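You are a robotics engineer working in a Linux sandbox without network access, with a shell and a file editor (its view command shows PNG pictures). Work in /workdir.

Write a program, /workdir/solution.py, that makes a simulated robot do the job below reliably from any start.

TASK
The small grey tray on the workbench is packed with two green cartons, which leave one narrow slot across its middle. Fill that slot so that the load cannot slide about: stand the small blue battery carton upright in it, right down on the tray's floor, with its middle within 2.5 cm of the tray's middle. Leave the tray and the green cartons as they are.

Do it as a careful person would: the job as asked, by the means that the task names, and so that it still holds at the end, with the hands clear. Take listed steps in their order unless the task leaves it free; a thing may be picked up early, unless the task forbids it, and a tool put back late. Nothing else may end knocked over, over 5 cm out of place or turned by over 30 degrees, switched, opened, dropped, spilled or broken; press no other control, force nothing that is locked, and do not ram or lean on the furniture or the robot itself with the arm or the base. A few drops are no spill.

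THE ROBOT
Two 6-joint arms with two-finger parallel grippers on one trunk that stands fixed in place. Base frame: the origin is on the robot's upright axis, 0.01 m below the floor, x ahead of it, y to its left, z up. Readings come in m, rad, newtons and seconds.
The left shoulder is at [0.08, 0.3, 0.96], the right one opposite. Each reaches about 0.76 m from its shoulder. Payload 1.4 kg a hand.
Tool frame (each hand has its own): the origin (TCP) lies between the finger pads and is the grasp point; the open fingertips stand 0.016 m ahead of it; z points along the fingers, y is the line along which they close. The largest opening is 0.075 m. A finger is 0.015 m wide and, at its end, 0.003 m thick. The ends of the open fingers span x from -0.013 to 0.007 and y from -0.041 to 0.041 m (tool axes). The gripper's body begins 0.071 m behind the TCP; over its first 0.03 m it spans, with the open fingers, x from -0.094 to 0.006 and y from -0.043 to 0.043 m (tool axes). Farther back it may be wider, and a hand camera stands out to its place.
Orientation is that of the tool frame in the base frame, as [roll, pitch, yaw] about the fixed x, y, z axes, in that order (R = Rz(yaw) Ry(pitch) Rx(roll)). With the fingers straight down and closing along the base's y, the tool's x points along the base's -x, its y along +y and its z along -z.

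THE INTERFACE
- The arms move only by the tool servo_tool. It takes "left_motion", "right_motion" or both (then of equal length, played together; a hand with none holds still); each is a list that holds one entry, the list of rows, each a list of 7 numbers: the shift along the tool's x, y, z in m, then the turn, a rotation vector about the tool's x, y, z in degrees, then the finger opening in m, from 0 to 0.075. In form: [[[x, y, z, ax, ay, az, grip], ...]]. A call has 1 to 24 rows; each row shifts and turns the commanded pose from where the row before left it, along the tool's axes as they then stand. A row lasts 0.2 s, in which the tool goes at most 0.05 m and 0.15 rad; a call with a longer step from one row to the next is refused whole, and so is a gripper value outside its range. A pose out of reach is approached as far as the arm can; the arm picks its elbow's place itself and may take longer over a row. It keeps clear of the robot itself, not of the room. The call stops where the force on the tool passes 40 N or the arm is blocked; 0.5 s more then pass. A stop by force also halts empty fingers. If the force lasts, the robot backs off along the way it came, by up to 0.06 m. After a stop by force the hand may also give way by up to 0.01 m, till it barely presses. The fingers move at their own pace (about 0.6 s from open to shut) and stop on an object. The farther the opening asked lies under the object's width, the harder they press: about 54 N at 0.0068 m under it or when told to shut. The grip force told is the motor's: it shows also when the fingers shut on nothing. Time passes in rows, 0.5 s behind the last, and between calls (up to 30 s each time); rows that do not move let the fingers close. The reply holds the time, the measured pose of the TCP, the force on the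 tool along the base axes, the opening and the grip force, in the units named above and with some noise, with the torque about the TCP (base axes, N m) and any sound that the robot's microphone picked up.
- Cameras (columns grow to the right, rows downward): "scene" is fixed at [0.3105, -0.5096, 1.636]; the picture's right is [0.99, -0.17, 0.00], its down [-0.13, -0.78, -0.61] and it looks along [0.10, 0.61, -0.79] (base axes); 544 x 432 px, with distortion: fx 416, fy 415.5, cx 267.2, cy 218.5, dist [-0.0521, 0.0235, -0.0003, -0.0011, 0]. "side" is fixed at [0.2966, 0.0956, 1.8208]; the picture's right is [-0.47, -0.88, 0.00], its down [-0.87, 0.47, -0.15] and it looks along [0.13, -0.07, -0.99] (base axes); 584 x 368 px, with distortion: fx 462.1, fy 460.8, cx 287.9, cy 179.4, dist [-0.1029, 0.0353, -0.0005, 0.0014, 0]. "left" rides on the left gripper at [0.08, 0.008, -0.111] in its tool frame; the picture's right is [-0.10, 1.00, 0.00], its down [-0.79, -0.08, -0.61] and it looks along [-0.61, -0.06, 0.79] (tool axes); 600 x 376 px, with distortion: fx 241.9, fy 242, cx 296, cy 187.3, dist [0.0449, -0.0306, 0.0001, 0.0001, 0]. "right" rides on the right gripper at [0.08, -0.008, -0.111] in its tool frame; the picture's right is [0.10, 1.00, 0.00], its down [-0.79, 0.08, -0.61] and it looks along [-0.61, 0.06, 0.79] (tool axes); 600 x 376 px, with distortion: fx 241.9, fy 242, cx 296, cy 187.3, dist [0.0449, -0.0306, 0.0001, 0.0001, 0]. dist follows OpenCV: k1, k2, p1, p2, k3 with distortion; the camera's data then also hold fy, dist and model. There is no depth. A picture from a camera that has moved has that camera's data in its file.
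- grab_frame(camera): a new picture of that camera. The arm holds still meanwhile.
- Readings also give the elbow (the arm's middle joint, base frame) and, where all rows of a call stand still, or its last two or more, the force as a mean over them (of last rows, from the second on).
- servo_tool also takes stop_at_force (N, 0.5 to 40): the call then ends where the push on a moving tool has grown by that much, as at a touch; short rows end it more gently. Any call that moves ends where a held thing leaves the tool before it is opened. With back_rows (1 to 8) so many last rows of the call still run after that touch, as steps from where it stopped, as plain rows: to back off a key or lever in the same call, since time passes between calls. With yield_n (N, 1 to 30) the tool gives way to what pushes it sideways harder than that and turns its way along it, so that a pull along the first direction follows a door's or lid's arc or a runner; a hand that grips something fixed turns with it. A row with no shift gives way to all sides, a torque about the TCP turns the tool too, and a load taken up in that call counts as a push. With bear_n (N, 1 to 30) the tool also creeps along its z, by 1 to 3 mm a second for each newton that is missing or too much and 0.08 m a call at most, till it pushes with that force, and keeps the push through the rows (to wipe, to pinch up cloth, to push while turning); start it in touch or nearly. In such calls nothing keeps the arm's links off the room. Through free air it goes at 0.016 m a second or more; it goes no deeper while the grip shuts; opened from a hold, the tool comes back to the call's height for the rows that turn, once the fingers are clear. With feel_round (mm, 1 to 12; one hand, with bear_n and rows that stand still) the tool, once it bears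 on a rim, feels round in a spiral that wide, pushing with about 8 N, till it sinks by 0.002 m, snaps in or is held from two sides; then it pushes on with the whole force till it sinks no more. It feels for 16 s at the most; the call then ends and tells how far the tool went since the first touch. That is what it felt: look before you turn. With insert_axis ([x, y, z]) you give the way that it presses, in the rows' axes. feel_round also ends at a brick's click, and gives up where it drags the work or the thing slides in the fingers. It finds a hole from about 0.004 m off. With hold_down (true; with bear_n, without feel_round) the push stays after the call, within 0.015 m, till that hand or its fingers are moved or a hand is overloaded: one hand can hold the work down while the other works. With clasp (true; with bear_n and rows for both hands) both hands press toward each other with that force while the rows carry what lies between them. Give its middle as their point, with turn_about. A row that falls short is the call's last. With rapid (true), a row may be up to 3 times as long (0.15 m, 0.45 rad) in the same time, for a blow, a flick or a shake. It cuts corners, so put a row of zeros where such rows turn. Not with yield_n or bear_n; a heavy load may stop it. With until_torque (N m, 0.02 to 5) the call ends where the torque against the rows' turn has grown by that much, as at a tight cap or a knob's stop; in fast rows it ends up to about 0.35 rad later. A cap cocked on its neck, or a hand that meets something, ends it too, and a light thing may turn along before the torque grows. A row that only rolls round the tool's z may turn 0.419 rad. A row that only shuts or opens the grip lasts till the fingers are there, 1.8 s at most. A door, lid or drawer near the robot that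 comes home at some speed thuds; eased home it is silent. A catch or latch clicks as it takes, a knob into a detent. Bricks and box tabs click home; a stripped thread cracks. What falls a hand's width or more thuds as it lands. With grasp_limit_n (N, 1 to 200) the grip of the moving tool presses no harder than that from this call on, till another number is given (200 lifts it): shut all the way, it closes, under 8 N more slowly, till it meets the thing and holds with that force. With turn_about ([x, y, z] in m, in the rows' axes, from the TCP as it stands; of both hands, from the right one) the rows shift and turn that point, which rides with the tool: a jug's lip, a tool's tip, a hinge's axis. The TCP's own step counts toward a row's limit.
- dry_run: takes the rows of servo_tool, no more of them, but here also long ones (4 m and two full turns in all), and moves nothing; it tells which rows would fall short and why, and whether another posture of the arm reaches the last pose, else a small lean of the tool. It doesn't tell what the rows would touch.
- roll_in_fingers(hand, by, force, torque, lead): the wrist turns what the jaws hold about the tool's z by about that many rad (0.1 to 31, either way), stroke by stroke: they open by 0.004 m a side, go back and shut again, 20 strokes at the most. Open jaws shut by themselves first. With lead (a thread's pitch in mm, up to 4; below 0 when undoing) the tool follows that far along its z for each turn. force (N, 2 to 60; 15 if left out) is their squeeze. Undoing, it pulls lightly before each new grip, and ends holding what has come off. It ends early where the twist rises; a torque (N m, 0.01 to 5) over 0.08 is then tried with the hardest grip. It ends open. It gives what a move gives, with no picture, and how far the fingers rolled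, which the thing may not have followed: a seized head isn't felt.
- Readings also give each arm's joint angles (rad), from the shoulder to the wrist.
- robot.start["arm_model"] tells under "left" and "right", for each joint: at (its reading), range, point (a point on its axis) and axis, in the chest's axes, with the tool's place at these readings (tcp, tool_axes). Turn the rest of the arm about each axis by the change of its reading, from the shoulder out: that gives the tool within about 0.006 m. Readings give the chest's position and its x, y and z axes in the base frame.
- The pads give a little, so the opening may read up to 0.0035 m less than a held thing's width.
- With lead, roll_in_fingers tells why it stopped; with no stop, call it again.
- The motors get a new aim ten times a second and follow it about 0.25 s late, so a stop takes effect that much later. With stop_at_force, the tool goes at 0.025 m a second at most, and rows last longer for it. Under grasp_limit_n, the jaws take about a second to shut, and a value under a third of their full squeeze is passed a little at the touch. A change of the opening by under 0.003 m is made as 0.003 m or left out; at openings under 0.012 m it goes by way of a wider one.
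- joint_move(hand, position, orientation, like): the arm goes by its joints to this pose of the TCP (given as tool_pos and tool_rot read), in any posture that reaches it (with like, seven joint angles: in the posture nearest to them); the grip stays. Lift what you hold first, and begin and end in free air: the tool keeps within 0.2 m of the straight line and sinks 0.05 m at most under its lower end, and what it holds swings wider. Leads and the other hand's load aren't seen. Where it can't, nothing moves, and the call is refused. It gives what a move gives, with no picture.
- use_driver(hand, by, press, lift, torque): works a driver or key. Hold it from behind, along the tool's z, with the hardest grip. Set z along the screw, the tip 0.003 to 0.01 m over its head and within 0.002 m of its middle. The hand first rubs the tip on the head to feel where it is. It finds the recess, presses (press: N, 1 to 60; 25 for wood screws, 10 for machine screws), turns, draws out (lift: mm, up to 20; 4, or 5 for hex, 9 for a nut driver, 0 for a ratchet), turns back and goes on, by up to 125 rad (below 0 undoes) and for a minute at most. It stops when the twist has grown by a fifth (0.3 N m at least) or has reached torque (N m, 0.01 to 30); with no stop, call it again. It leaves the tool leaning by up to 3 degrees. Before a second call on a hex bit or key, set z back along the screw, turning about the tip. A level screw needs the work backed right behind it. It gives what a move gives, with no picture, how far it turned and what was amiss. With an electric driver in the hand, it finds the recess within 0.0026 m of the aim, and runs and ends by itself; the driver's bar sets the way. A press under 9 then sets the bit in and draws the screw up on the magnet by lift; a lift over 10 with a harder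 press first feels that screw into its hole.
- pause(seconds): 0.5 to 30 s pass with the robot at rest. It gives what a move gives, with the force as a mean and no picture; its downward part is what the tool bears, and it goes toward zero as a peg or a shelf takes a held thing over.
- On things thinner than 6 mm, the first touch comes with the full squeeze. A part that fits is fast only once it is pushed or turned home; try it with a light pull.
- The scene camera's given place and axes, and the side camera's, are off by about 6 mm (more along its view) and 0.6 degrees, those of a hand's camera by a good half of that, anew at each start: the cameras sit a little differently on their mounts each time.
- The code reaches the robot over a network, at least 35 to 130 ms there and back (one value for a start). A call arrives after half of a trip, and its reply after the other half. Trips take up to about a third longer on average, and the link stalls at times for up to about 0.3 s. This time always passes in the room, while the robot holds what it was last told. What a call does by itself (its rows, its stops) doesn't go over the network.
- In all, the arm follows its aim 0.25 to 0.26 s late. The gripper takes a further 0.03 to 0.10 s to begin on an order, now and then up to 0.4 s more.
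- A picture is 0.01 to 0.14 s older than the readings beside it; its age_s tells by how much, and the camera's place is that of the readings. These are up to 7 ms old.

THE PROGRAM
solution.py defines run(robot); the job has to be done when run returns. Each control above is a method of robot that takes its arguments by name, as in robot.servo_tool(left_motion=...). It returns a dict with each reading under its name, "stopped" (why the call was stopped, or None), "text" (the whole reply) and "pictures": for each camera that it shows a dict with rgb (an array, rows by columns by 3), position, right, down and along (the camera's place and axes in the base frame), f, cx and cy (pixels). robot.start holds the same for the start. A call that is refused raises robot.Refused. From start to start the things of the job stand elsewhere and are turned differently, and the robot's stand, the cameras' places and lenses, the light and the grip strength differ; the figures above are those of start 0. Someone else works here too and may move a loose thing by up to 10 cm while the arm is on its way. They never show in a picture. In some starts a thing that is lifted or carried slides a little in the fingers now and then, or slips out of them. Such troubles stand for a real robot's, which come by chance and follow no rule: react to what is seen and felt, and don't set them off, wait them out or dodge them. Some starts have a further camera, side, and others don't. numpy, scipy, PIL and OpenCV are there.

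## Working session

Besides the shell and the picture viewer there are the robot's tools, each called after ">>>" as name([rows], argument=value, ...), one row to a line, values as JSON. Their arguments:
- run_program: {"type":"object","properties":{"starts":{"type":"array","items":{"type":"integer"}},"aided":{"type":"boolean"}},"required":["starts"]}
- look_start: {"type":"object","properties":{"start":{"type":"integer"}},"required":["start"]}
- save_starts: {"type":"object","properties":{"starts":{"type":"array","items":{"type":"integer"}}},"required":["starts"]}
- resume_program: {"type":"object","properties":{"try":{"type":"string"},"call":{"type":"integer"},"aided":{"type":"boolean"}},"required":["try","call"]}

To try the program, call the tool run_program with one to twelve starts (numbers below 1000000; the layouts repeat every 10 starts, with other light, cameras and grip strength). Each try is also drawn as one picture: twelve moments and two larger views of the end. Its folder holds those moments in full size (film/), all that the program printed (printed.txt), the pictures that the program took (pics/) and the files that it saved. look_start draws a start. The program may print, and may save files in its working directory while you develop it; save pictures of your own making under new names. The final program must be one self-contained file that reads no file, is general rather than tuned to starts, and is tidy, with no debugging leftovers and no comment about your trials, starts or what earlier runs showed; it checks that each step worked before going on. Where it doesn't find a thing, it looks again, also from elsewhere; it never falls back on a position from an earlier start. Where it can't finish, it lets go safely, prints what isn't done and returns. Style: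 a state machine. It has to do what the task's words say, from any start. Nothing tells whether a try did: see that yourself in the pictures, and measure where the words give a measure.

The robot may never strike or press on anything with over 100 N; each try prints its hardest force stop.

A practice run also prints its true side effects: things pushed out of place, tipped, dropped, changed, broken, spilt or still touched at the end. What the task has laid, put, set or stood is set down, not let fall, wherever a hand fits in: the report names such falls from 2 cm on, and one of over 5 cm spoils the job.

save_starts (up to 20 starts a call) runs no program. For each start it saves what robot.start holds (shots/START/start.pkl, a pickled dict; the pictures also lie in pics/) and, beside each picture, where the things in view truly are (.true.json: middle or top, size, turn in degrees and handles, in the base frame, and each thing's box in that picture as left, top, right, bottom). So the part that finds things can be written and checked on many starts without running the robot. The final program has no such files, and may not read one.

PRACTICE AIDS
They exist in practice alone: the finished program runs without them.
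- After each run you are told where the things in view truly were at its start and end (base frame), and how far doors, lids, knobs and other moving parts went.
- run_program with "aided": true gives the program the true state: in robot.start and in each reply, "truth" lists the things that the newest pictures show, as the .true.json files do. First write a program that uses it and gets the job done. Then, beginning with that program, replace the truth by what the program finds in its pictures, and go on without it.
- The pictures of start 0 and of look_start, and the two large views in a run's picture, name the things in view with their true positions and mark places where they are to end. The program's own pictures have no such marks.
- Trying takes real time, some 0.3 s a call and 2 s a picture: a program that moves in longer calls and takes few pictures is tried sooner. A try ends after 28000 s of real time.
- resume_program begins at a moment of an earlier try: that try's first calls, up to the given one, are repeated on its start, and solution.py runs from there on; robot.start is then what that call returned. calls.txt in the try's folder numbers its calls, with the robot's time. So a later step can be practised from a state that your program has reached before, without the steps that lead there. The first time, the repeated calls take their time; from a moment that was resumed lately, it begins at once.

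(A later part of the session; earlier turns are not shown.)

```bash
cd /workdir/dev; cat parts/1_head.py parts/5_job.py
```

```text
"""Stand the blue battery carton in the slot between the two green cartons of the grey tray.

The fixed cameras find tray and carton roughly.  All close work is steered by the hand
camera, which measures carton and slot against the fingers, so that it does not matter that
the arm's readings are some millimetres and degrees off.  `Job` is the state machine.
"""
from collections import Counter, namedtuple
from contextlib import suppress
from copy import copy
from itertools import combinations, product

import cv2
import numpy as np
from scipy.spatial.transform import Rotation

# Sizes in metres.  The tray's x runs along its slot, the carton's x along its length.
CARTON_SIZE = np.array([0.060, 0.030, 0.055])
TRAY_SIZE = np.array([0.110, 0.150, 0.040])
GREEN_SIZE = np.array([0.080, 0.055, 0.030])
WALL = 0.003
GREEN_TOP = WALL + GREEN_SIZE[2]

WIDE_OPEN = 0.075
SQUEEZE = 20.0
UP = np.array([0.0, 0.0, 1.0])
DEG = np.pi / 180


# ---------------------------------------------------------------- geometry

def turn(vector):
    return Rotation.from_rotvec(np.reshape(vector, (-1, 3))).as_matrix().reshape(np.shape(vector) + (3,))


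def turn_vector(matrix):
    return Rotation.from_matrix(matrix).as_rotvec()


def pose_of(position=(0, 0, 0), axes=np.eye(3)):
    """A 4x4 pose, or a stack of them."""
    position, axes = np.asarray(position, float), np.asarray(axes, float)
    pose = np.zeros(np.broadcast_shapes(position.shape[:-1], axes.shape[:-2]) + (4, 4))
    pose[..., :3, :3], pose[..., :3, 3], pose[..., 3, 3] = axes, position, 1
    return pose


def standing(position, yaw):
    return pose_of(position, turn(np.multiply.outer(yaw, UP)))


def yaw_of(pose):
    return np.arctan2(pose[1, 0], pose[0, 0])


def inverse(pose):
    return np.linalg.inv(pose)


def apply(pose, points):
    return points @ np.swapaxes(pose[..., :3, :3], -1, -2) + pose[..., None, :3, 3]


def shifted(pose, shift):
    return pose_of(shift) @ pose


def nudged(pose, step):
    """The pose after a shift and a turn (six numbers) along its own axes."""
    return pose @ pose_of(step[..., :3], turn(step[..., 3:]))


def difference(pose, other):
    """The step that nudges `pose` into `other`."""
    relative = inverse(pose) @ other
    return np.concatenate([relative[..., :3, 3], turn_vector(relative[..., :3, :3])], axis=-1)


def spread(shift, degrees):
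    """Six tolerances: shifts in metres and turns in degrees, each one number or three."""
    return np.r_[np.ones(3) * shift, np.ones(3) * degrees * DEG]


def ramp(value, zero, one):
    return np.clip((value - zero) / (one - zero), 0, 1)


class Box:
    SIGNS = np.array(list(product((-1, 1), repeat=3)))
    EDGES = np.array([pair for pair in combinations(range(8), 2) if pair[0] ^ pair[1] in (1, 2, 4)])

    def __init__(self, size, middle=(0, 0, 0)):
        self.size, self.middle = np.array(size, float), np.array(middle, float)
        self.corners = self.middle + self.SIGNS * self.size / 2

    def grown(self, margin):
        return Box(self.size + 2 * np.asarray(margin), self.middle)

    def distance(self, points):
        return np.linalg.norm(np.maximum(np.abs(points - self.middle) - self.size / 2, 0), axis=-1)

    def edges(self, eye):
        """Each edge in sight from `eye`: its ends, and the normals of a seen and of its other face."""
        for i, j in self.EDGES:
            shared = (self.SIGNS[i] + self.SIGNS[j]) / 2
            normals = np.diag(shared)[shared != 0]
            facing = normals @ (eye - self.corners[i]) > 0
            if facing.any():
                seen, other = normals[::-1] if facing[1] else normals
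                yield self.corners[i], self.corners[j], seen, other, not facing.all()



# ---------------------------------------------------------------- the job

WORKSPACE = np.array([[0.3, -0.5, 0.80], [0.85, 0.5, 0.92]])
SOLE = Box(CARTON_SIZE * [1, 1, 0]).corners
SLOT_WIDTH, SLOT_DEPTH = TRAY_SIZE[1] - 2 * (WALL + GREEN_SIZE[1]), GREEN_SIZE[2]
CARRY_HEIGHT = 0.068
LIKELY, SURE = 0.45, 0.62
ROUGH = spread(0.012, 3)


class Job:
    """The state machine: each state is a method that returns the next one."""

    def __init__(self, robot):
        self.robot = robot
        self.arms = [Arm(robot, hand) for hand in ("left", "right")]
        self.planner = Planner(self.arms)
        self.overviews = []
        self.tray = None
        self.model, self.carton = UPRIGHT, None
        self.transfer = None
        self.held = None
        self.passes = 0

    def run(self):
        state, visits = self.prepare, Counter()
        while state:
            visits[state] += 1
            note('==', state.__name__)
            if visits[state] > (5 if state == self.survey else 40):
                return self.give_up(state.__name__)
            try:
                state = state()
            except Dropped:
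                note('DROPPED', self.arm.tool[:3, 3])
                state = self.let_go
            except (Stuck, self.robot.Refused) as trouble:
                note('STUCK', trouble)
                state = self.get_clear

    # ------------------------------------------------------------ looking

    def use(self, arm):
        if arm is not self.arm:
            self.arm.park()
            self.arm = arm

    def sweep(self, height):
        """Places all over the bench's near part, each with the arm that is to look at it."""
        for (x, y) in ((0.48, 0.1), (0.48, 0.3), (0.62, 0.3), (0.62, 0.1), (0.48, -0.1), (0.48, -0.3), (0.62, -0.3), (0.62, -0.1)):
            yield self.arms[y < 0], np.array([x, y, height])

    def find_tray(self, view, slack, around=None):
        """Take the tray's pose from a hand camera's view, if it shows; `around` widens the search."""
        seen = follow(view, TRAY, self.tray, slack)
        if seen.score < SURE and around:
            place = self.tray[:3, 3]
            seen = best_of([seen, *scan(view, TRAY, place - around, place + around, spread(0.01, [3, 3, 8]))])
        note('tray', seen.score, difference(self.tray, seen.pose) / spread(.001, 1))
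        if seen.score > SURE:
            pose = self.arm.level_by(view, seen.pose)
            self.tray = pose if pose[:3, 0] @ self.tray[:3, 0] > 0 else pose @ HALF_TURN
        return seen.score > SURE

    def find_carton(self, view, place):
        """Find the carton around a place in a hand camera's view, and which way up it is."""
        def near_tray(point):
            return TRAY.box.distance(apply(inverse(self.tray), point[None]))[0] < 0.07

        tray_shows = self.find_tray(view, ROUGH, around=(0.11, 0.11, 0.02) if near_tray(place) else None)
        foot = np.r_[place[:2], self.tray[2, 3]]
        sightings = [carton_at_rest(view, foot - [0.15, 0.15, 0.02], foot + [0.15, 0.15, 0.04])]
        if self.carton is not None:
            clear = view.past_tray(self.tray, self.carton[:3, 3])
            sightings.append(by_print(clear, follow(clear, self.model, self.carton, ROUGH), trust=0.1))
        seen = best_of(sightings)
        if seen.score < 0.85 and near_tray(seen.pose[:3, 3]):
            clear = view.past_tray(self.tray, seen.pose[:3, 3])
            corners = np.r_[seen.pose[:2, 3], foot[2]] + [[-0.07, -0.07, 0], [0.07, 0.07, TRAY_SIZE[2]]]
            sightings += [carton_at_rest(clear, *corners), carton_askew(clear, *corners)]
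        seen = best_of(sightings)
        for s in sightings: note('carton', s.score, s.pose[:3, 3] * 1000, 'up', (s.pose @ s.model.body)[2, :3], 'yaw', yaw_of(s.pose) / DEG)
        if seen.score < LIKELY:
            return False
        self.model, self.carton = seen.model, seen.pose
        if not tray_shows and not near_tray(seen.pose[:3, 3]):
            self.carton = self.arm.level_by(view, seen.pose)
            self.tray = shifted(self.tray, UP * (self.carton[2, 3] - self.model.rest - self.tray[2, 3]))
        return True

    def follow_carton(self, slack):
        """Measure the carton from close by; tells whether it is still about where it was."""
        view = self.arm.look().past_tray(self.tray, self.carton[:3, 3])
        seen = follow(view, self.model, self.carton, slack)
        note('follow', seen.score, difference(self.carton, seen.pose) / spread(.001, 1))
        if seen.score < LIKELY or np.any(np.abs(difference(self.carton, seen.pose)) > 3 * slack + spread(0.003, 6)):
            return False
        self.tray = shifted(self.tray, seen.pose[:3, 3] - self.carton[:3, 3])
        self.carton = seen.pose
        return True

    def look_past_load(self):
        """A view without the held carton, after checking in it whether that has slid in the fingers."""
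        view, carried = self.arm.look(), self.arm.tool @ self.held
        clear = view.past_tray(self.tray, carried[:3, 3])
        same = settle(clear, self.model, carried, carried, spread(0.0001, 0.1))
        slid = follow(clear, self.model, carried, spread([0.003, 0.0002, 0.007], [0.1, 3, 0.1]))
        if slid.score > max(1.1 * same.score + 0.06, 0.4) and (slid.pose[2, 3] < carried[2, 3] or slid.score > 0.7):
            self.held = inverse(self.arm.tool) @ slid.pose
            note('SLID', same.score, slid.score, difference(carried, slid.pose) / spread(.001, 1))
        return view.without(self.arm.tool @ self.held, self.model.box.grown(0.001).corners)

    def sole(self):
        """The level frame, in the tool's, at the lowest point under the held carton's middle."""
        pitch = difference(inverse(self.transfer.grasp), self.held)[4]
        lean = turn([0, pitch - np.clip(pitch, -2 * DEG, 2 * DEG), 0])
        return self.held @ pose_of(axes=lean.T) @ pose_of(UP * (self.model.box.corners @ lean[2]).min())

    def load_over_slot(self):
        """Look, and give the pose of the carton's foot as seen from its place on the tray's floor."""
        view = self.look_past_load()
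        pose, matching = fit_edges(view, TRAY, self.tray, self.tray, spread(0.003, 1), (10, 6, 4, 3, 2))
        note('edges', matching, difference(self.tray, pose) / spread(.001, 1))
        if matching > 0.8:
            self.tray = pose
        elif not self.find_tray(view, spread(0.008, 3), around=(0.11, 0.11, 0.02)):
            raise Stuck("the tray is not in sight")
        return inverse(self.tray @ FLOOR) @ self.arm.tool @ self.sole()

    def seated(self):
        body = inverse(self.tray @ SEAT) @ self.carton @ self.model.body
        note('seated?', body[:3, 3] * 1000, body[2, :3])
        return body[2, 2] > np.cos(10 * DEG) and np.all(np.abs(body[:3, 3]) < [0.018, 0.008, 0.008])

    # ------------------------------------------------------------ states: finding

    def prepare(self):
        for self.arm in self.arms:
            self.overviews.append(self.arm.find_mount())
        return self.survey

    def survey(self):
        """Look over the bench with the fixed cameras, the arms out of their way."""
        for self.arm in sorted(self.arms, key=lambda arm: arm is not self.arm):
            self.arm.park()
        views = [View(self.robot.grab_frame(camera=name)["pictures"][name])
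                 for name in ("scene", "side") if name in self.robot.start["pictures"]]
        self.overviews += views
        tray = best_of(seen for view in views
                       for seen in scan(view, TRAY, *WORKSPACE, spread([0.01, 0.01, 0.015], [0.3, 0.3, 8])))
        note('seen tray', tray.score, tray.pose[:3, 3] * 1000, yaw_of(tray.pose) / DEG)
        if tray.score < SURE:
            return self.seek_tray
        self.tray = tray.pose
        bench = np.c_[WORKSPACE[:, :2], [tray.pose[2, 3]] * 2]
        carton = best_of(seen for view in views for shape in (UPRIGHT, FLAT)
                         for seen in scan(view, shape, *bench, spread([0.008, 0.008, 0.002], [0.3, 0.3, 10])))
        note('seen carton', carton.score, carton.pose[:3, 3] * 1000, yaw_of(carton.pose) / DEG, carton.model.rest)
        if carton.score < LIKELY:
            return self.seek_carton
        self.model, self.carton = carton.model, carton.pose
        return self.plan

    def seek_tray(self):
        for arm, place in self.sweep(WORKSPACE[:, 2].mean()):
            self.use(arm)
            around = [0.12, 0.15, np.ptp(WORKSPACE[:, 2]) / 2]
            view = arm.look_at(place)
            seen = best_of(scan(view, TRAY, place - around, place + around, spread(0.01, [3, 3, 8])))
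            note('seek', seen.score, seen.pose[:3, 3] * 1000)
            if seen.score > SURE:
                self.tray = arm.level_by(view, seen.pose)
                return self.seek_carton
        return self.survey

    def seek_carton(self):
        """Look with the hand cameras where the carton was last, then at the tray, then all over the bench."""
        height = self.tray[2, 3]
        known = [np.r_[pose[:2, 3], height] for pose in (self.carton, self.tray) if pose is not None]
        arms = sorted(self.arms, key=lambda arm: arm is not self.arm)
        for arm, place in [*product(arms, known), *self.sweep(height)]:
            self.use(arm)
            if self.find_carton(arm.look_at(place), place):
                return self.inspect if self.seated() else self.plan
        return self.survey

    def plan(self):
        body, spots = self.carton @ self.model.body, free_spots(self.overviews, self.tray[2, 3])
        self.transfer = self.planner.transfer(body, self.tray, spots, self.transfer)
        if self.transfer is None:
            return self.survey
        self.model, self.carton = self.transfer.model, body @ inverse(self.transfer.model.body)
        if self.tray[:3, 0] @ self.transfer.end[:3, 0] < 0:
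            self.tray = self.tray @ HALF_TURN
        self.use(self.transfer.arm)
        in_front = np.all(np.abs(difference(self.arm.tool, self.arm.lookout(*self.target()))) < spread(0.035, 15))
        return self.approach if in_front else self.inspect

    def target(self):
        return self.carton[:3, 3] - UP * UPRIGHT.rest, yaw_of(self.carton)

    def inspect(self):
        """Look at the carton from where the hand comes to it, and see whether the job is done."""
        place, yaw = self.target()
        if not self.find_carton(self.arm.look_at(place, yaw), place):
            return self.seek_carton
        return self.finish if self.seated() else self.plan

    # ------------------------------------------------------------ states: taking

    def approach(self):
        self.arm.opening = opening_for(self.model)
        self.arm.move(drawn_back(self.carton @ self.transfer.grasp), spread(0.006, 3))
        if self.follow_carton(spread(0.007, 2)):
            return self.grasp
        self.planner.discourage(self.transfer, 0.85)
        return self.inspect

    def grasp(self):
        arm, part = self.arm, inverse(self.transfer.grasp)
        tolerance = spread([0.005, 0.002, 0.0025], [1.5, 2.5, 2])
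        for _ in range(4):
            if not arm.move(self.carton, 0.6 * tolerance, part, speed=0.05):
                raise Stuck("the hand does not get to the carton")
            self.follow_carton(spread(0.004, 1.5))
            note('grasp miss', difference(self.carton, arm.tool @ part) / spread(.001, 1))
            if np.all(np.abs(difference(self.carton, arm.tool @ part)) < tolerance):
                break
        self.held = nudged(part, difference(part, inverse(arm.tool) @ self.carton) * [1, 0, 1, 0, 1, 0])
        arm.grip(0)
        if abs(arm.width - self.model.box.size[1]) > 0.005:
            self.planner.discourage(self.transfer)
            raise Dropped
        arm.load_width = arm.width
        return self.lift

    def lift(self):
        arm = self.arm
        arm.rise(max(self.tray[2, 3] + CARRY_HEIGHT + UPRIGHT.rest - self.carton[2, 3], 0.04))
        seen = follow(arm.look(), self.model, arm.tool @ self.held, spread([0.004, 0.0015, 0.006], [0.7, 2, 0.7]))
        note('in hand', seen.score, difference(arm.tool @ self.held, seen.pose) / spread(.001, 1))
        if seen.score < 0.35:
            return self.set_down
        self.held, self.passes = inverse(arm.tool) @ seen.pose, 0
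        return self.carry if self.transfer.into_slot else self.set_down

    # ------------------------------------------------------------ states: placing

    def carry(self):
        """Bring the carton over the slot, stopping where the camera sees the tray past it."""
        self.passes += 1
        if self.passes > 6:
            self.planner.discourage(self.transfer)
            return self.set_down
        back = 0.025 * ramp(self.transfer.tilt / DEG, 45, 58)
        self.arm.move(self.tray @ FLOOR @ pose_of([-back, 0, CARRY_HEIGHT]), spread(0.006, 2), self.sole(), speed=0.08)
        if not self.find_tray(self.look_past_load(), ROUGH, around=(0.11, 0.11, 0.02)):
            return self.set_down
        self.arm.move(self.tray @ FLOOR @ pose_of(UP * 0.056), spread(0.005, 1.5), self.sole(), speed=0.05)
        return self.align

    def align(self):
        """Glide down to the slot's mouth, looking and correcting by turns, until the foot is in it."""
        tolerance = spread([0.006, 0.0005, 0.002], [1.2, 2.0, 0.6])
        for _ in range(14):
            foot = self.load_over_slot()
            miss, corners = difference(np.eye(4), foot), apply(foot, SOLE)
            gap, room = corners[:, 2].min() - SLOT_DEPTH, SLOT_WIDTH / 2 - np.abs(corners[:, 1]).max()
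            note('   ALIGN', miss / spread(.001, 1), 'gap', gap * 1000, 'room', room * 1000)
            if np.abs(miss[:2]).max() > 0.02:
                break
            if gap < -0.003 and miss[2] < SLOT_DEPTH - 0.002:
                return self.insert
            if room > 0.0007 and np.all(np.abs(miss[[0, 3, 4]]) < 2 * tolerance[[0, 3, 4]]):
                sink = max(0.7 * gap, 0.008)
            elif gap < 0.001:
                if room < 0:
                    break
                sink = 0.005
            else:
                sink = max(0.5 * (gap - 0.005), 0)
            keep = miss * (np.abs(miss) < tolerance / 2)
            keep[2] = miss[2] - sink
            self.arm.trim(nudged(self.tray @ FLOOR, keep), tolerance, self.sole())
        return self.get_clear

    def insert(self):
        miss = difference(self.tray @ FLOOR, self.arm.tool @ self.sole())
        borne = self.arm.lower(miss[2])
        foot = self.load_over_slot()
        note('   INSERT', borne, difference(np.eye(4), foot) / spread(.001, 1))
        return self.release if borne and foot[2, 3] < 0.01 else self.get_clear

    def set_down(self):
        """Stand the carton on the bare bench."""
        arm, rest = self.arm, self.transfer.refuge
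        above = shifted(rest, UP * max((arm.tool @ self.held - rest)[2, 3], 0.04))
        arm.move(above, spread(0.008, 2), self.held, speed=0.08)
        arm.move(shifted(rest, UP * 0.035), spread(0.008, 2), self.held, speed=0.05)
        if not arm.lower((arm.tool @ self.held - rest)[2, 3]):
            raise Stuck("nothing bears the carton")
        return self.release

    def release(self):
        arm = self.arm
        body = arm.tool @ self.held @ self.model.body
        self.model = max(CARTONS, key=lambda model: (body @ model.body.T)[2, 2] + 0.1 * (model is self.model))
        self.carton = body @ inverse(self.model.body)
        arm.grip(min(self.transfer.model.box.size[1] + 0.018, WIDE_OPEN))
        arm.rise(0.03)
        arm.move(drawn_back(arm.tool), speed=0.06)
        return self.inspect if self.seated() else self.seek_carton

    def finish(self):
        self.arm.park()
        print("Done: the battery carton stands in the slot.")

    # ------------------------------------------------------------ states: trouble

    def let_go(self):
        """The carton has left the fingers."""
        self.carton = self.arm.tool @ self.held
        self.arm.rise(self.tray[2, 3] + 0.125 - self.arm.tool[2, 3])
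        return self.seek_carton

    def get_clear(self):
        """A step has failed: come up, and begin it again."""
        self.arm.rise(0.03)
        if self.arm.load_width:
            return self.carry
        if self.transfer is None:
            return self.prepare
        self.planner.discourage(self.transfer)
        return self.seek_carton

    def give_up(self, step):
        last_steps = [self.set_down, self.release] if self.arm.load_width else []
        for last_step in last_steps + [arm.park for arm in self.arms]:
            with suppress(Dropped, Stuck, self.robot.Refused):
                last_step()
        print(f"Not done: the battery carton is not seen standing in the slot; the step '{step}' came up too often.")


def run(robot):
    Job(robot).run()
```

```bash
cd /workdir/dev; cat parts/3_arm.py parts/4_plan.py; cat debug.py fault.py cfg.py build.sh
```

```text
# ---------------------------------------------------------------- arms

class Dropped(Exception):
    """The carton is not between the fingers."""


class Stuck(Exception):
    """A step did not work out; the text says which."""


def leaning(tilt):
    """The tool's pose when it closes along y and its fingers point `tilt` ahead of straight down."""
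    return pose_of(axes=turn(np.multiply.outer(tilt, [0, -1, 0])) @ np.diag([-1.0, 1.0, -1.0]))


class Linkage:
    """An arm's chain of joints: a turntable, three hinges in one plane, and a wrist that swings and rolls."""

    def __init__(self, model, chest):
        self.turning = np.linalg.norm(model["axis"], axis=1) > 0.5
        self.angles, self.ranges, points, axes = (np.array(model[key])[self.turning] for key in ("at", "range", "point", "axis"))
        self.points, self.axes = apply(chest, points), axes @ chest[:3, :3].T
        self.base, self.shoulder, elbow, wrist, swing, roll = self.points
        hub = roll + self.axes[5] * (self.axes[5] @ (swing - roll))
        tool = chest @ pose_of(model["tcp"], np.transpose(model["tool_axes"]))
        self.hub = apply(inverse(tool), hub[None])
        self.upper, self.fore, self.drop = np.linalg.norm([elbow - self.shoulder, wrist - elbow, hub - wrist], axis=1)
        self.wrist_zero = self.angles[3:] - self.solve(tool)[1]

    def solve(self, tools):
        """For tool poses, how far the arm is from straight, and its three wrist angles."""
        hub = apply(tools, self.hub)[..., 0, :]
        out = (hub - self.base) * [1, 1, 0]
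        radius = np.linalg.norm(out, axis=-1)
        ahead, aside = (np.einsum("...i,...ij->j...", way / radius[..., None], tools[..., :3, :3]) for way in (out, np.cross(UP, out)))
        upward = np.moveaxis(tools[..., 2, :3], -1, 0)
        pitch = np.arctan2(ahead[2], -upward[2])
        swing_axis = ahead * np.cos(pitch) + upward * np.sin(pitch)
        reach = radius - np.linalg.norm((self.shoulder - self.base)[:2]) - self.drop * np.sin(pitch)
        rise = hub[..., 2] - self.shoulder[2] + self.drop * np.cos(pitch)
        span = np.hypot(reach, rise)
        bend = np.arccos(np.clip((span ** 2 + self.fore ** 2 - self.upper ** 2) / (2 * span * self.fore), -1, 1))
        wrist = [np.arctan2(rise, reach) - bend - pitch, np.arcsin(np.clip(aside[2], -1, 1)), np.arctan2(swing_axis[1], -swing_axis[0])]
        return self.upper + self.fore - span, np.stack(wrist, axis=-1)

    def ease(self, tools):
        """For each tool pose 1 where it is well within reach, falling to 0 at a limit of the arm."""
        slack, wrist = self.solve(tools)
        low, high = self.ranges[3:].T - self.wrist_zero
        return np.clip(np.minimum(np.minimum(wrist - low, high - wrist).min(-1) / 0.35, slack / 0.032), 0, 1)

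    def effects(self, angles, frame):
        """How a frame on the tool shifts and turns, along its own axes, as each joint turns."""
        link, rows = np.eye(4), []
        for point, axis, change in zip(self.points, self.axes, angles - self.angles):
            local = inverse(frame) @ link
            rows.append(np.r_[np.cross(apply(local, point[None])[0], local[:3, :3] @ axis), local[:3, :3] @ axis])
            link = link @ pose_of(point, turn(change * axis)) @ pose_of(-point)
        return np.array(rows)

    def heading(self, place):
        return np.arctan2(place[1] - self.base[1], place[0] - self.base[0])

    def path(self, start, goal, stride):
        """Poses along a straight line; turntable and wrist turn evenly, the hand pitching up where the reach needs it."""
        ends = []
        for pose in (start, goal):
            heading = self.heading(apply(pose, self.hub)[0])
            wrist = Rotation.from_matrix(turn(-heading * UP) @ (pose @ leaning(0))[:3, :3]).as_euler("YXZ")
            ends.append(np.r_[pose[:3, 3], heading, wrist])
        change = np.abs(ends[1] - ends[0])
        pitches = np.linspace(0, 0.3 * change[5], 7)
        count = int(max(np.linalg.norm(change[:3]), 0.19 * (change[3:].sum() + np.pi * pitches[-1])) / stride) + 1
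        steps = np.linspace(*ends, count + 1)[1:]
        hump = np.outer(np.sin(np.linspace(0, np.pi, count + 1)[1:]), [-1, 0, 0])
        wrists = [Rotation.from_euler("YXZ", steps[:, 4:] + pitch * hump).as_matrix() for pitch in pitches]
        paths = standing(steps[:, :3], steps[:, 3]) @ pose_of(axes=wrists) @ leaning(0)
        return paths[np.argmax(np.minimum(self.ease(paths), 0.4).mean(1) - 0.01 * pitches)]


class Arm:
    """One arm with its gripper and hand camera.

    Friction keeps the tool off its aim, so each move shifts the aim by what the readings
    still lack, and is repeated until they agree with the goal.  The hand also leans some degrees
    from its reading; `skew` is that lean as far as the camera has shown it, and `tool` includes it.
    """
    PALM = Box([0.1, 0.13, 0.02], [-0.044, 0, -0.07])

    def __init__(self, robot, hand):
        self.robot, self.hand = robot, hand
        chest = pose_of(robot.start["chest position"], np.transpose(robot.start["chest axes"]))
        self.linkage = Linkage(robot.start["arm_model"][hand], chest)
        self.skew = np.eye(4)
        self.read(robot.start)
        self.aim = self.home = self.reading
        self.opening = WIDE_OPEN
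        self.load_width = 0.0
        self.mount = None

    def read(self, reply):
        axes = Rotation.from_euler("xyz", reply[f"{self.hand}_tool_rot"]).as_matrix()
        self.reading = pose_of(reply[f"{self.hand}_tool_pos"], axes)
        self.angles = np.array(reply[f"{self.hand}_joint angles"])[self.linkage.turning]
        self.width = reply[f"{self.hand}_width"]

    @property
    def tool(self):
        return self.reading @ self.skew

    def ease(self, tools):
        return self.linkage.ease(tools @ inverse(self.skew))

    def servo(self, aims):
        """Lead the aim through these poses, one a row."""
        steps = difference(np.array([self.aim, *aims[:-1]]), aims) / spread(1, 1)
        rows = [[*step, self.opening] for step in steps.tolist()]
        reply = self.robot.servo_tool(**{f"{self.hand}_motion": [rows]}, grasp_limit_n=SQUEEZE)
        self.read(reply)
        fell_short = np.any(np.abs(difference(self.reading, aims[-1])) > spread(0.04, 10))
        self.aim = self.reading if reply["stopped"] or fell_short else aims[-1]
        if self.width < self.load_width - 0.006:
            self.load_width = 0.0
            raise Dropped
        if reply["stopped"]:
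            raise Stuck(reply["stopped"])

    def step(self, goal, speed):
        """One move that carries the aim as far as the tool is from the goal."""
        path = self.linkage.path(self.reading, goal @ inverse(self.skew), 0.2 * speed)
        lead = pose_of(axes=self.reading[:3, :3].T @ self.aim[:3, :3])
        aims = shifted(path @ lead, self.aim[:3, 3] - self.reading[:3, 3])
        for first in range(0, len(aims), 24):
            self.servo(aims[first:first + 24])

    def move(self, goal, tolerance=spread(0.012, 4), part=np.eye(4), speed=0.1):
        """Bring `part`, a frame that rides with the tool, to the goal; tells whether it got there."""
        for _ in range(4):
            miss = difference(goal, self.tool @ part)
            if np.all(np.abs(miss) <= tolerance):
                break
            self.step(nudged(goal, miss * (np.abs(miss) < tolerance / 2)) @ inverse(part), speed)
        return np.all(np.abs(difference(goal, self.tool @ part)) <= tolerance + spread(0.008, 3))

    def trim(self, goal, tolerance, part):
        """One fine step of `part` toward the goal, made by the joints that need to turn least for it."""
        frame = self.tool @ part
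        effects = self.linkage.effects(self.angles, frame)
        weighed = effects / tolerance
        turns = np.linalg.solve(weighed @ weighed.T + np.eye(6) / 0.03 ** 2, weighed @ (difference(frame, goal) / tolerance))
        self.step(nudged(frame, turns @ effects) @ inverse(part), 0.02)

    def rise(self, height):
        top = self.tool[2, 3] + height
        for _ in range(2):
            if self.tool[2, 3] < top - 0.012:
                self.step(shifted(self.tool, UP * (top - self.tool[2, 3])), 0.06)

    def travel(self, goal, tolerance):
        """Move with open fingers, going up first if the goal is higher."""
        if goal[2, 3] > self.tool[2, 3] + 0.03:
            self.rise(goal[2, 3] - self.tool[2, 3] - 0.015)
        self.opening = WIDE_OPEN
        self.move(goal, tolerance, speed=0.13)

    def park(self):
        side = np.sign(self.home[1, 3])
        self.travel(standing([0.32, 0.44 * side, self.home[2, 3] + 0.11], 0.5 * side) @ leaning(15 * DEG), spread(0.03, 8))

    def lower(self, distance):
        """Sink, by about `distance`, until something bears the load, then ease off; tells whether it is borne."""
        bottom, shortfalls = self.tool[2, 3] - distance, [0.0]
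        for _ in range(12):
            left = self.tool[2, 3] - bottom
            goal = shifted(self.tool, -UP * np.clip(0.6 * left, 0.007, 0.014))
            self.step(goal, 0.025)
            shortfalls.append(self.tool[2, 3] - goal[2, 3])
            note('lower', left * 1000, shortfalls[-1] * 1000)
            if sum(shortfalls[-2:]) > (0.009 if left < 0.012 else 0.014):
                self.step(shifted(self.tool, UP * sum(shortfalls[-2:])), 0.04)
                return True
            if left < -0.04:
                break
        return False

    def grip(self, opening):
        self.opening, self.load_width = opening, 0.0
        self.read(self.robot.servo_tool(**{f"{self.hand}_motion": [[[0, 0, 0, 0, 0, 0, opening]]]}, grasp_limit_n=SQUEEZE))

    def picture(self):
        return self.robot.grab_frame(camera=self.hand)["pictures"][self.hand]

    def find_mount(self):
        """Learn where the camera really sits on the hand from how it sees the open fingers; gives that view."""
        self.move(shifted(leaning(8 * DEG), self.home[:3, 3] + UP * 0.1), spread(0.03, 8))
        view = View(self.picture())
        tool, matching = fit_edges(view, FINGERS, self.tool, self.tool, spread(0.004, 0.3), (20, 12, 6, 3, 2))
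        self.mount = inverse(tool if matching > 0.5 else self.tool) @ view.pose
        return view

    def look(self):
        """The hand camera's view, with the hand itself left out."""
        fingers = [np.vstack(FINGERS.finger(side, self.width)) for side in (-1, 1)]
        return View(self.picture(), self.tool @ self.mount).without(self.tool, self.PALM.corners, *fingers)

    def level_by(self, view, pose):
        """Correct the lean of hand and view by a level thing that is seen at `pose`; gives its new pose."""
        correction = pose_of(self.tool[:3, 3], turn(np.cross(pose[:3, 2], UP))) @ pose_of(-self.tool[:3, 3])
        self.skew = inverse(self.reading) @ correction @ self.tool
        note('skew', turn_vector(self.skew[:3, :3]) / DEG)
        view.pose = correction @ view.pose
        return correction @ pose

    def lookout(self, place, yaw=None):
        """A pose from which the camera sees a place on the bench, facing as nearly along `yaw` as is easy."""
        straight = self.linkage.heading(place)
        aside = 0.0 if yaw is None else (yaw - straight + np.pi) % (2 * np.pi) - np.pi
        shares, tilts = np.linspace(1, 0, 9)[:, None], np.arange(30, 61, 3) * DEG
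        poses = standing(place, straight + shares * aside) @ pose_of([-0.11, 0, 0.12]) @ leaning(tilts)
        merits = np.minimum(self.ease(poses), 0.6) + 0.3 * shares * abs(aside) - 0.1 * tilts
        return poses.reshape(-1, 4, 4)[merits.argmax()]

    def look_at(self, place, yaw=None):
        self.travel(self.lookout(place, yaw), spread(0.012, 4))
        return self.look()


# ---------------------------------------------------------------- planning

# `grasp` is the tool's pose in the frame of `model`; `end` and `refuge` are poses of that frame:
# where the carton is to go, and where it can be set down if it cannot get there.
Transfer = namedtuple("Transfer", "arm model tilt grasp end refuge into_slot")

HALF_TURN = standing((0, 0, 0), np.pi)
FLOOR = pose_of(UP * WALL)
SEAT = pose_of(UP * (WALL + UPRIGHT.rest))


def grasp_of(model, tilt, depth):
    """The tool across the carton's y, its tips `depth` under the carton's top."""
    tool = leaning(tilt)
    lowest = apply(tool, np.array([FINGERS.INNER[0], FINGERS.OUTER[0]]))[:, 2].min()
    return shifted(tool, [-0.006 * np.sin(tilt), 0, model.rest - depth - lowest])


def opening_for(model):
    return min(model.box.size[1] + 0.026, WIDE_OPEN)


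def drawn_back(tools, share=1.0):
    """The tool drawn back and up until its fingers are off the carton, or by a share of that."""
    return shifted(tools, share * (0.023 * UP - 0.033 * tools[..., :3, 2]))


def free_spots(views, height):
    """Places on the bare bench, in a row as near its front edge as is safe."""
    grid = np.stack(np.meshgrid(np.arange(0.3, 0.75, 0.01), np.arange(-0.48, 0.48, 0.01), height), axis=-1)[:, :, 0]
    wood = np.max([view.sample(view.classes[..., WOOD], view.pixels(np.eye(4), grid)) for view in views], axis=0)
    bare = np.pad(cv2.medianBlur(np.uint8(wood > 0.5), 3), 1)
    roomy = cv2.distanceTransform(bare, cv2.DIST_L2, 5)[1:-1, 1:-1] >= 8
    return np.reshape([places[free][0] for places, free in zip(grid[::6], roomy[::6]) if free.any()], (-1, 3))


class Planner:
    """Chooses arm and grasp.  Where no grasp takes the carton straight into the slot, it goes by
    way of the bare bench, to be turned, stood up or passed to the other arm."""
    CAMERA, CAMERA_RADIUS = np.array([0.087, 0, -0.12]), 0.018
    OBSTACLES = TRAY.walls + [Box(TRAY_SIZE, UP * (GREEN_TOP - 0.001 - TRAY_SIZE[2] / 2))]
    DETOUR = 0.35

    def __init__(self, arms):
        self.arms = arms
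        self.holds = list(product(CARTONS, np.arange(18, 67, 4) * DEG, (0.018, 0.011)))
        self.models, tilts, depths = map(np.array, zip(*self.holds))
        self.tools = np.array([inverse(hold[0].body) @ grasp_of(*hold) for hold in self.holds])
        self.tops = np.array([model.body[2, :3] for model in self.models])
        self.openings = np.array([opening_for(model) for model in self.models])
        liking = np.interp(tilts / DEG, [18, 30, 54, 66], [0.85, 1, 0.88, 0.4])
        liking *= np.where(depths < 0.015, 0.4, 1) * np.where(self.openings < WIDE_OPEN, 1, 0.8)
        self.liking = np.tile(liking, (len(arms), 1))

    def like_holds(self, transfer):
        return np.outer([arm is transfer.arm for arm in self.arms], self.models == transfer.model)

    def discourage(self, transfer, factor=0.65):
        self.liking[self.like_holds(transfer)] *= factor

    def clearance(self, tools, openings, floors, tray):
        """For each tool pose 1 where hand and camera's sight are well clear of bench and tray, 0 where it touches."""
        def room(points):
            points = apply(tools, points)
            local = apply(inverse(tray), points)
            gaps = [points[..., 2] - floors[:, None], *(box.distance(local) for box in self.OBSTACLES)]
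            return np.min(gaps, axis=(0, 2), initial=1)

        finger = np.r_[FINGERS.INNER[:3], FINGERS.OUTER[:3]] + np.multiply.outer(openings, [[0, 0.5, 0]])
        return np.min([ramp(room(np.hstack([finger, finger * [1, -1, 1]])), 0.002, 0.008),
                       ramp(room(self.CAMERA[None]) - self.CAMERA_RADIUS, 0.002, 0.015),
                       ramp(room(Arm.PALM.corners[:4:2]), 0.002, 0.015),
                       ramp(room(np.linspace([0.01, 0, 0], self.CAMERA, 8)), -0.004, 0.01)], axis=0)

    def quality(self, rests, tray):
        """From 0 to 1, how well each arm can have each hold on the carton in each of these poses."""
        rest, hold = np.nonzero(rests[:, 2, :3] @ self.tools[:, :3, 2].T < -0.35)
        tools = rests[rest] @ self.tools[hold]
        ease = np.array([arm.ease(np.array([tools, shifted(tools, UP * 0.05)])).min(0) for arm in self.arms])
        reached = ease.any(0)
        rest, hold, tools, ease = rest[reached], hold[reached], tools[reached], ease[:, reached]
        floors = apply(rests, UPRIGHT.box.corners)[..., 2].min(1)[rest]
        clear = np.minimum(*(self.clearance(drawn_back(tools, share), self.openings[hold], floors, tray) for share in (0, 0.4)))
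        table = np.zeros((len(rests), *self.liking.shape))
        table[rest, :, hold] = (ease * clear).T
        return table

    def transfer(self, body, tray, spots, previous):
        """The next transfer of the carton, whose own frame is at `body`; None if no hand can take it."""
        faces = np.array([model.body for model in {tuple(model.body[2]): model for model in CARTONS}.values()])
        spots = spots[TRAY.box.distance(apply(inverse(tray), spots)) > 0.07]
        aside = standing(spots[:, None, None], np.arange(0, 360, 20)[:, None] * DEG) @ faces
        aside[..., 2, 3] += np.abs(faces[:, 2, :3]) @ CARTON_SIZE / 2
        rests = np.r_[[tray @ SEAT, tray @ SEAT @ HALF_TURN, body], aside.reshape(-1, 4, 4)]

        placing = self.quality(rests, tray)
        from_above = (rests[:, 2, :3] @ self.tops.T > 0.6)[:, None]
        picking = placing * from_above * self.liking
        placing[:2] *= from_above[:2]
        placing[2] *= 1e-6
        placing[3:] *= 1 - 0.3 * np.linalg.norm(rests[3:, None, None, :2, 3] - body[:2, 3], axis=-1)
        worth = np.r_[1, 1, np.zeros(len(rests) - 2)]
        for _ in range(6):
            gains = placing * worth[:, None, None]
            values = picking * gains.max(0)
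            worth[2:] = self.DETOUR * values[2:].max(axis=(1, 2))

        choices = values[2] * (1 + 0.3 * self.like_holds(previous) if previous else 1)
        if choices.max() == 0:
            return None
        arm, hold = np.unravel_index(choices.argmax(), choices.shape)
        model, tilt, depth = self.holds[hold]
        end, refuge = gains[:, arm, hold].argmax(), 2 + gains[2:, arm, hold].argmax()
        note('plan', self.arms[arm].hand, tilt / DEG, depth * 1000, model.box.size * 1000, 'value %.3f' % choices.max(), 'end', end, rests[end][:3, 3], rests[end][2, :3], len(spots))
        return Transfer(self.arms[arm], model, tilt, grasp_of(model, tilt, depth),
                        *rests[[end, refuge]] @ inverse(model.body), end < 2)



# ---- development wrapper
import pickle as _pk, traceback as _tb, time as _time
_LOG = []; _NOTES = []
_NOSIDE = False; _FAULT = None
def note(*a):
    def f(x):
        if isinstance(x, np.ndarray): return '[' + ' '.join('%.1f' % v if abs(x).max() > 1.5 or len(x) == 6 else '%.3f' % v for v in x.ravel()) + ']'
        return '%.2f' % x if isinstance(x, (float, np.floating)) else str(x)
    _NOTES.append('%3d ' % len(_LOG) + ' '.join(map(f, a)))
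class _Robot:
    def __init__(s, r):
        s.r = r; s.start = dict(r.start); s.Refused = r.Refused
        if _NOSIDE: s.start['pictures'] = {c: p for c, p in r.start['pictures'].items() if c != 'side'}
    def __getattr__(s, n):
        def call(**k):
            o = getattr(s.r, n)(**k); _LOG.append((n, k, o))
            if o.get('stopped'): note('STOPPED', o['stopped'])
            return o
        return call
_run = run
def run(robot):
    if _FAULT: _FAULT(robot)
    try: _run(_Robot(robot))
    except Exception: print(_tb.format_exc()); note(_tb.format_exc())
    note('cpu', _time.process_time())
    open('notes.txt', 'w').write('\n'.join(_NOTES) + '\n')
    def slim(o):
        o = dict(o); o['pictures'] = {c: {k: v for k, v in p.items() if k != 'rgb'} for c, p in o.get('pictures', {}).items()}; return o
    _pk.dump([('start', {}, slim(robot.start))] + [(n, k, slim(o)) for n, k, o in _LOG], open('log.pkl', 'wb'))

def _FAULT(robot):
    g = np.random.default_rng(int(robot.start['pictures']['scene']['rgb'].sum()) + _SEED)
    orig = Job.carry; done = []
    def carry(self):
        if done: return orig(self)
        done.append(1); arm = self.arm
        here = arm.tool @ self.held; there = self.tray @ SEAT @ pose_of(UP * 0.062)
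        share = g.uniform(*_SHARE)
        goal = nudged(nudged(here, difference(here, there) * share), g.uniform(-1, 1, 6) * _JIT)
        arm.move(goal, part=self.held)
        note('FAULT', share)
        arm.grip(0.05); arm.rise(0.02); arm.grip(0)
        raise Dropped
    Job.carry = carry
_SEED=2;_SHARE=(.55,1);_JIT=spread([.012,.008,.003],[6,10,6])
cd /workdir/dev; cat parts/*.py debug.py > sol.py; cat sol.py "$@" > ../solution.py
```

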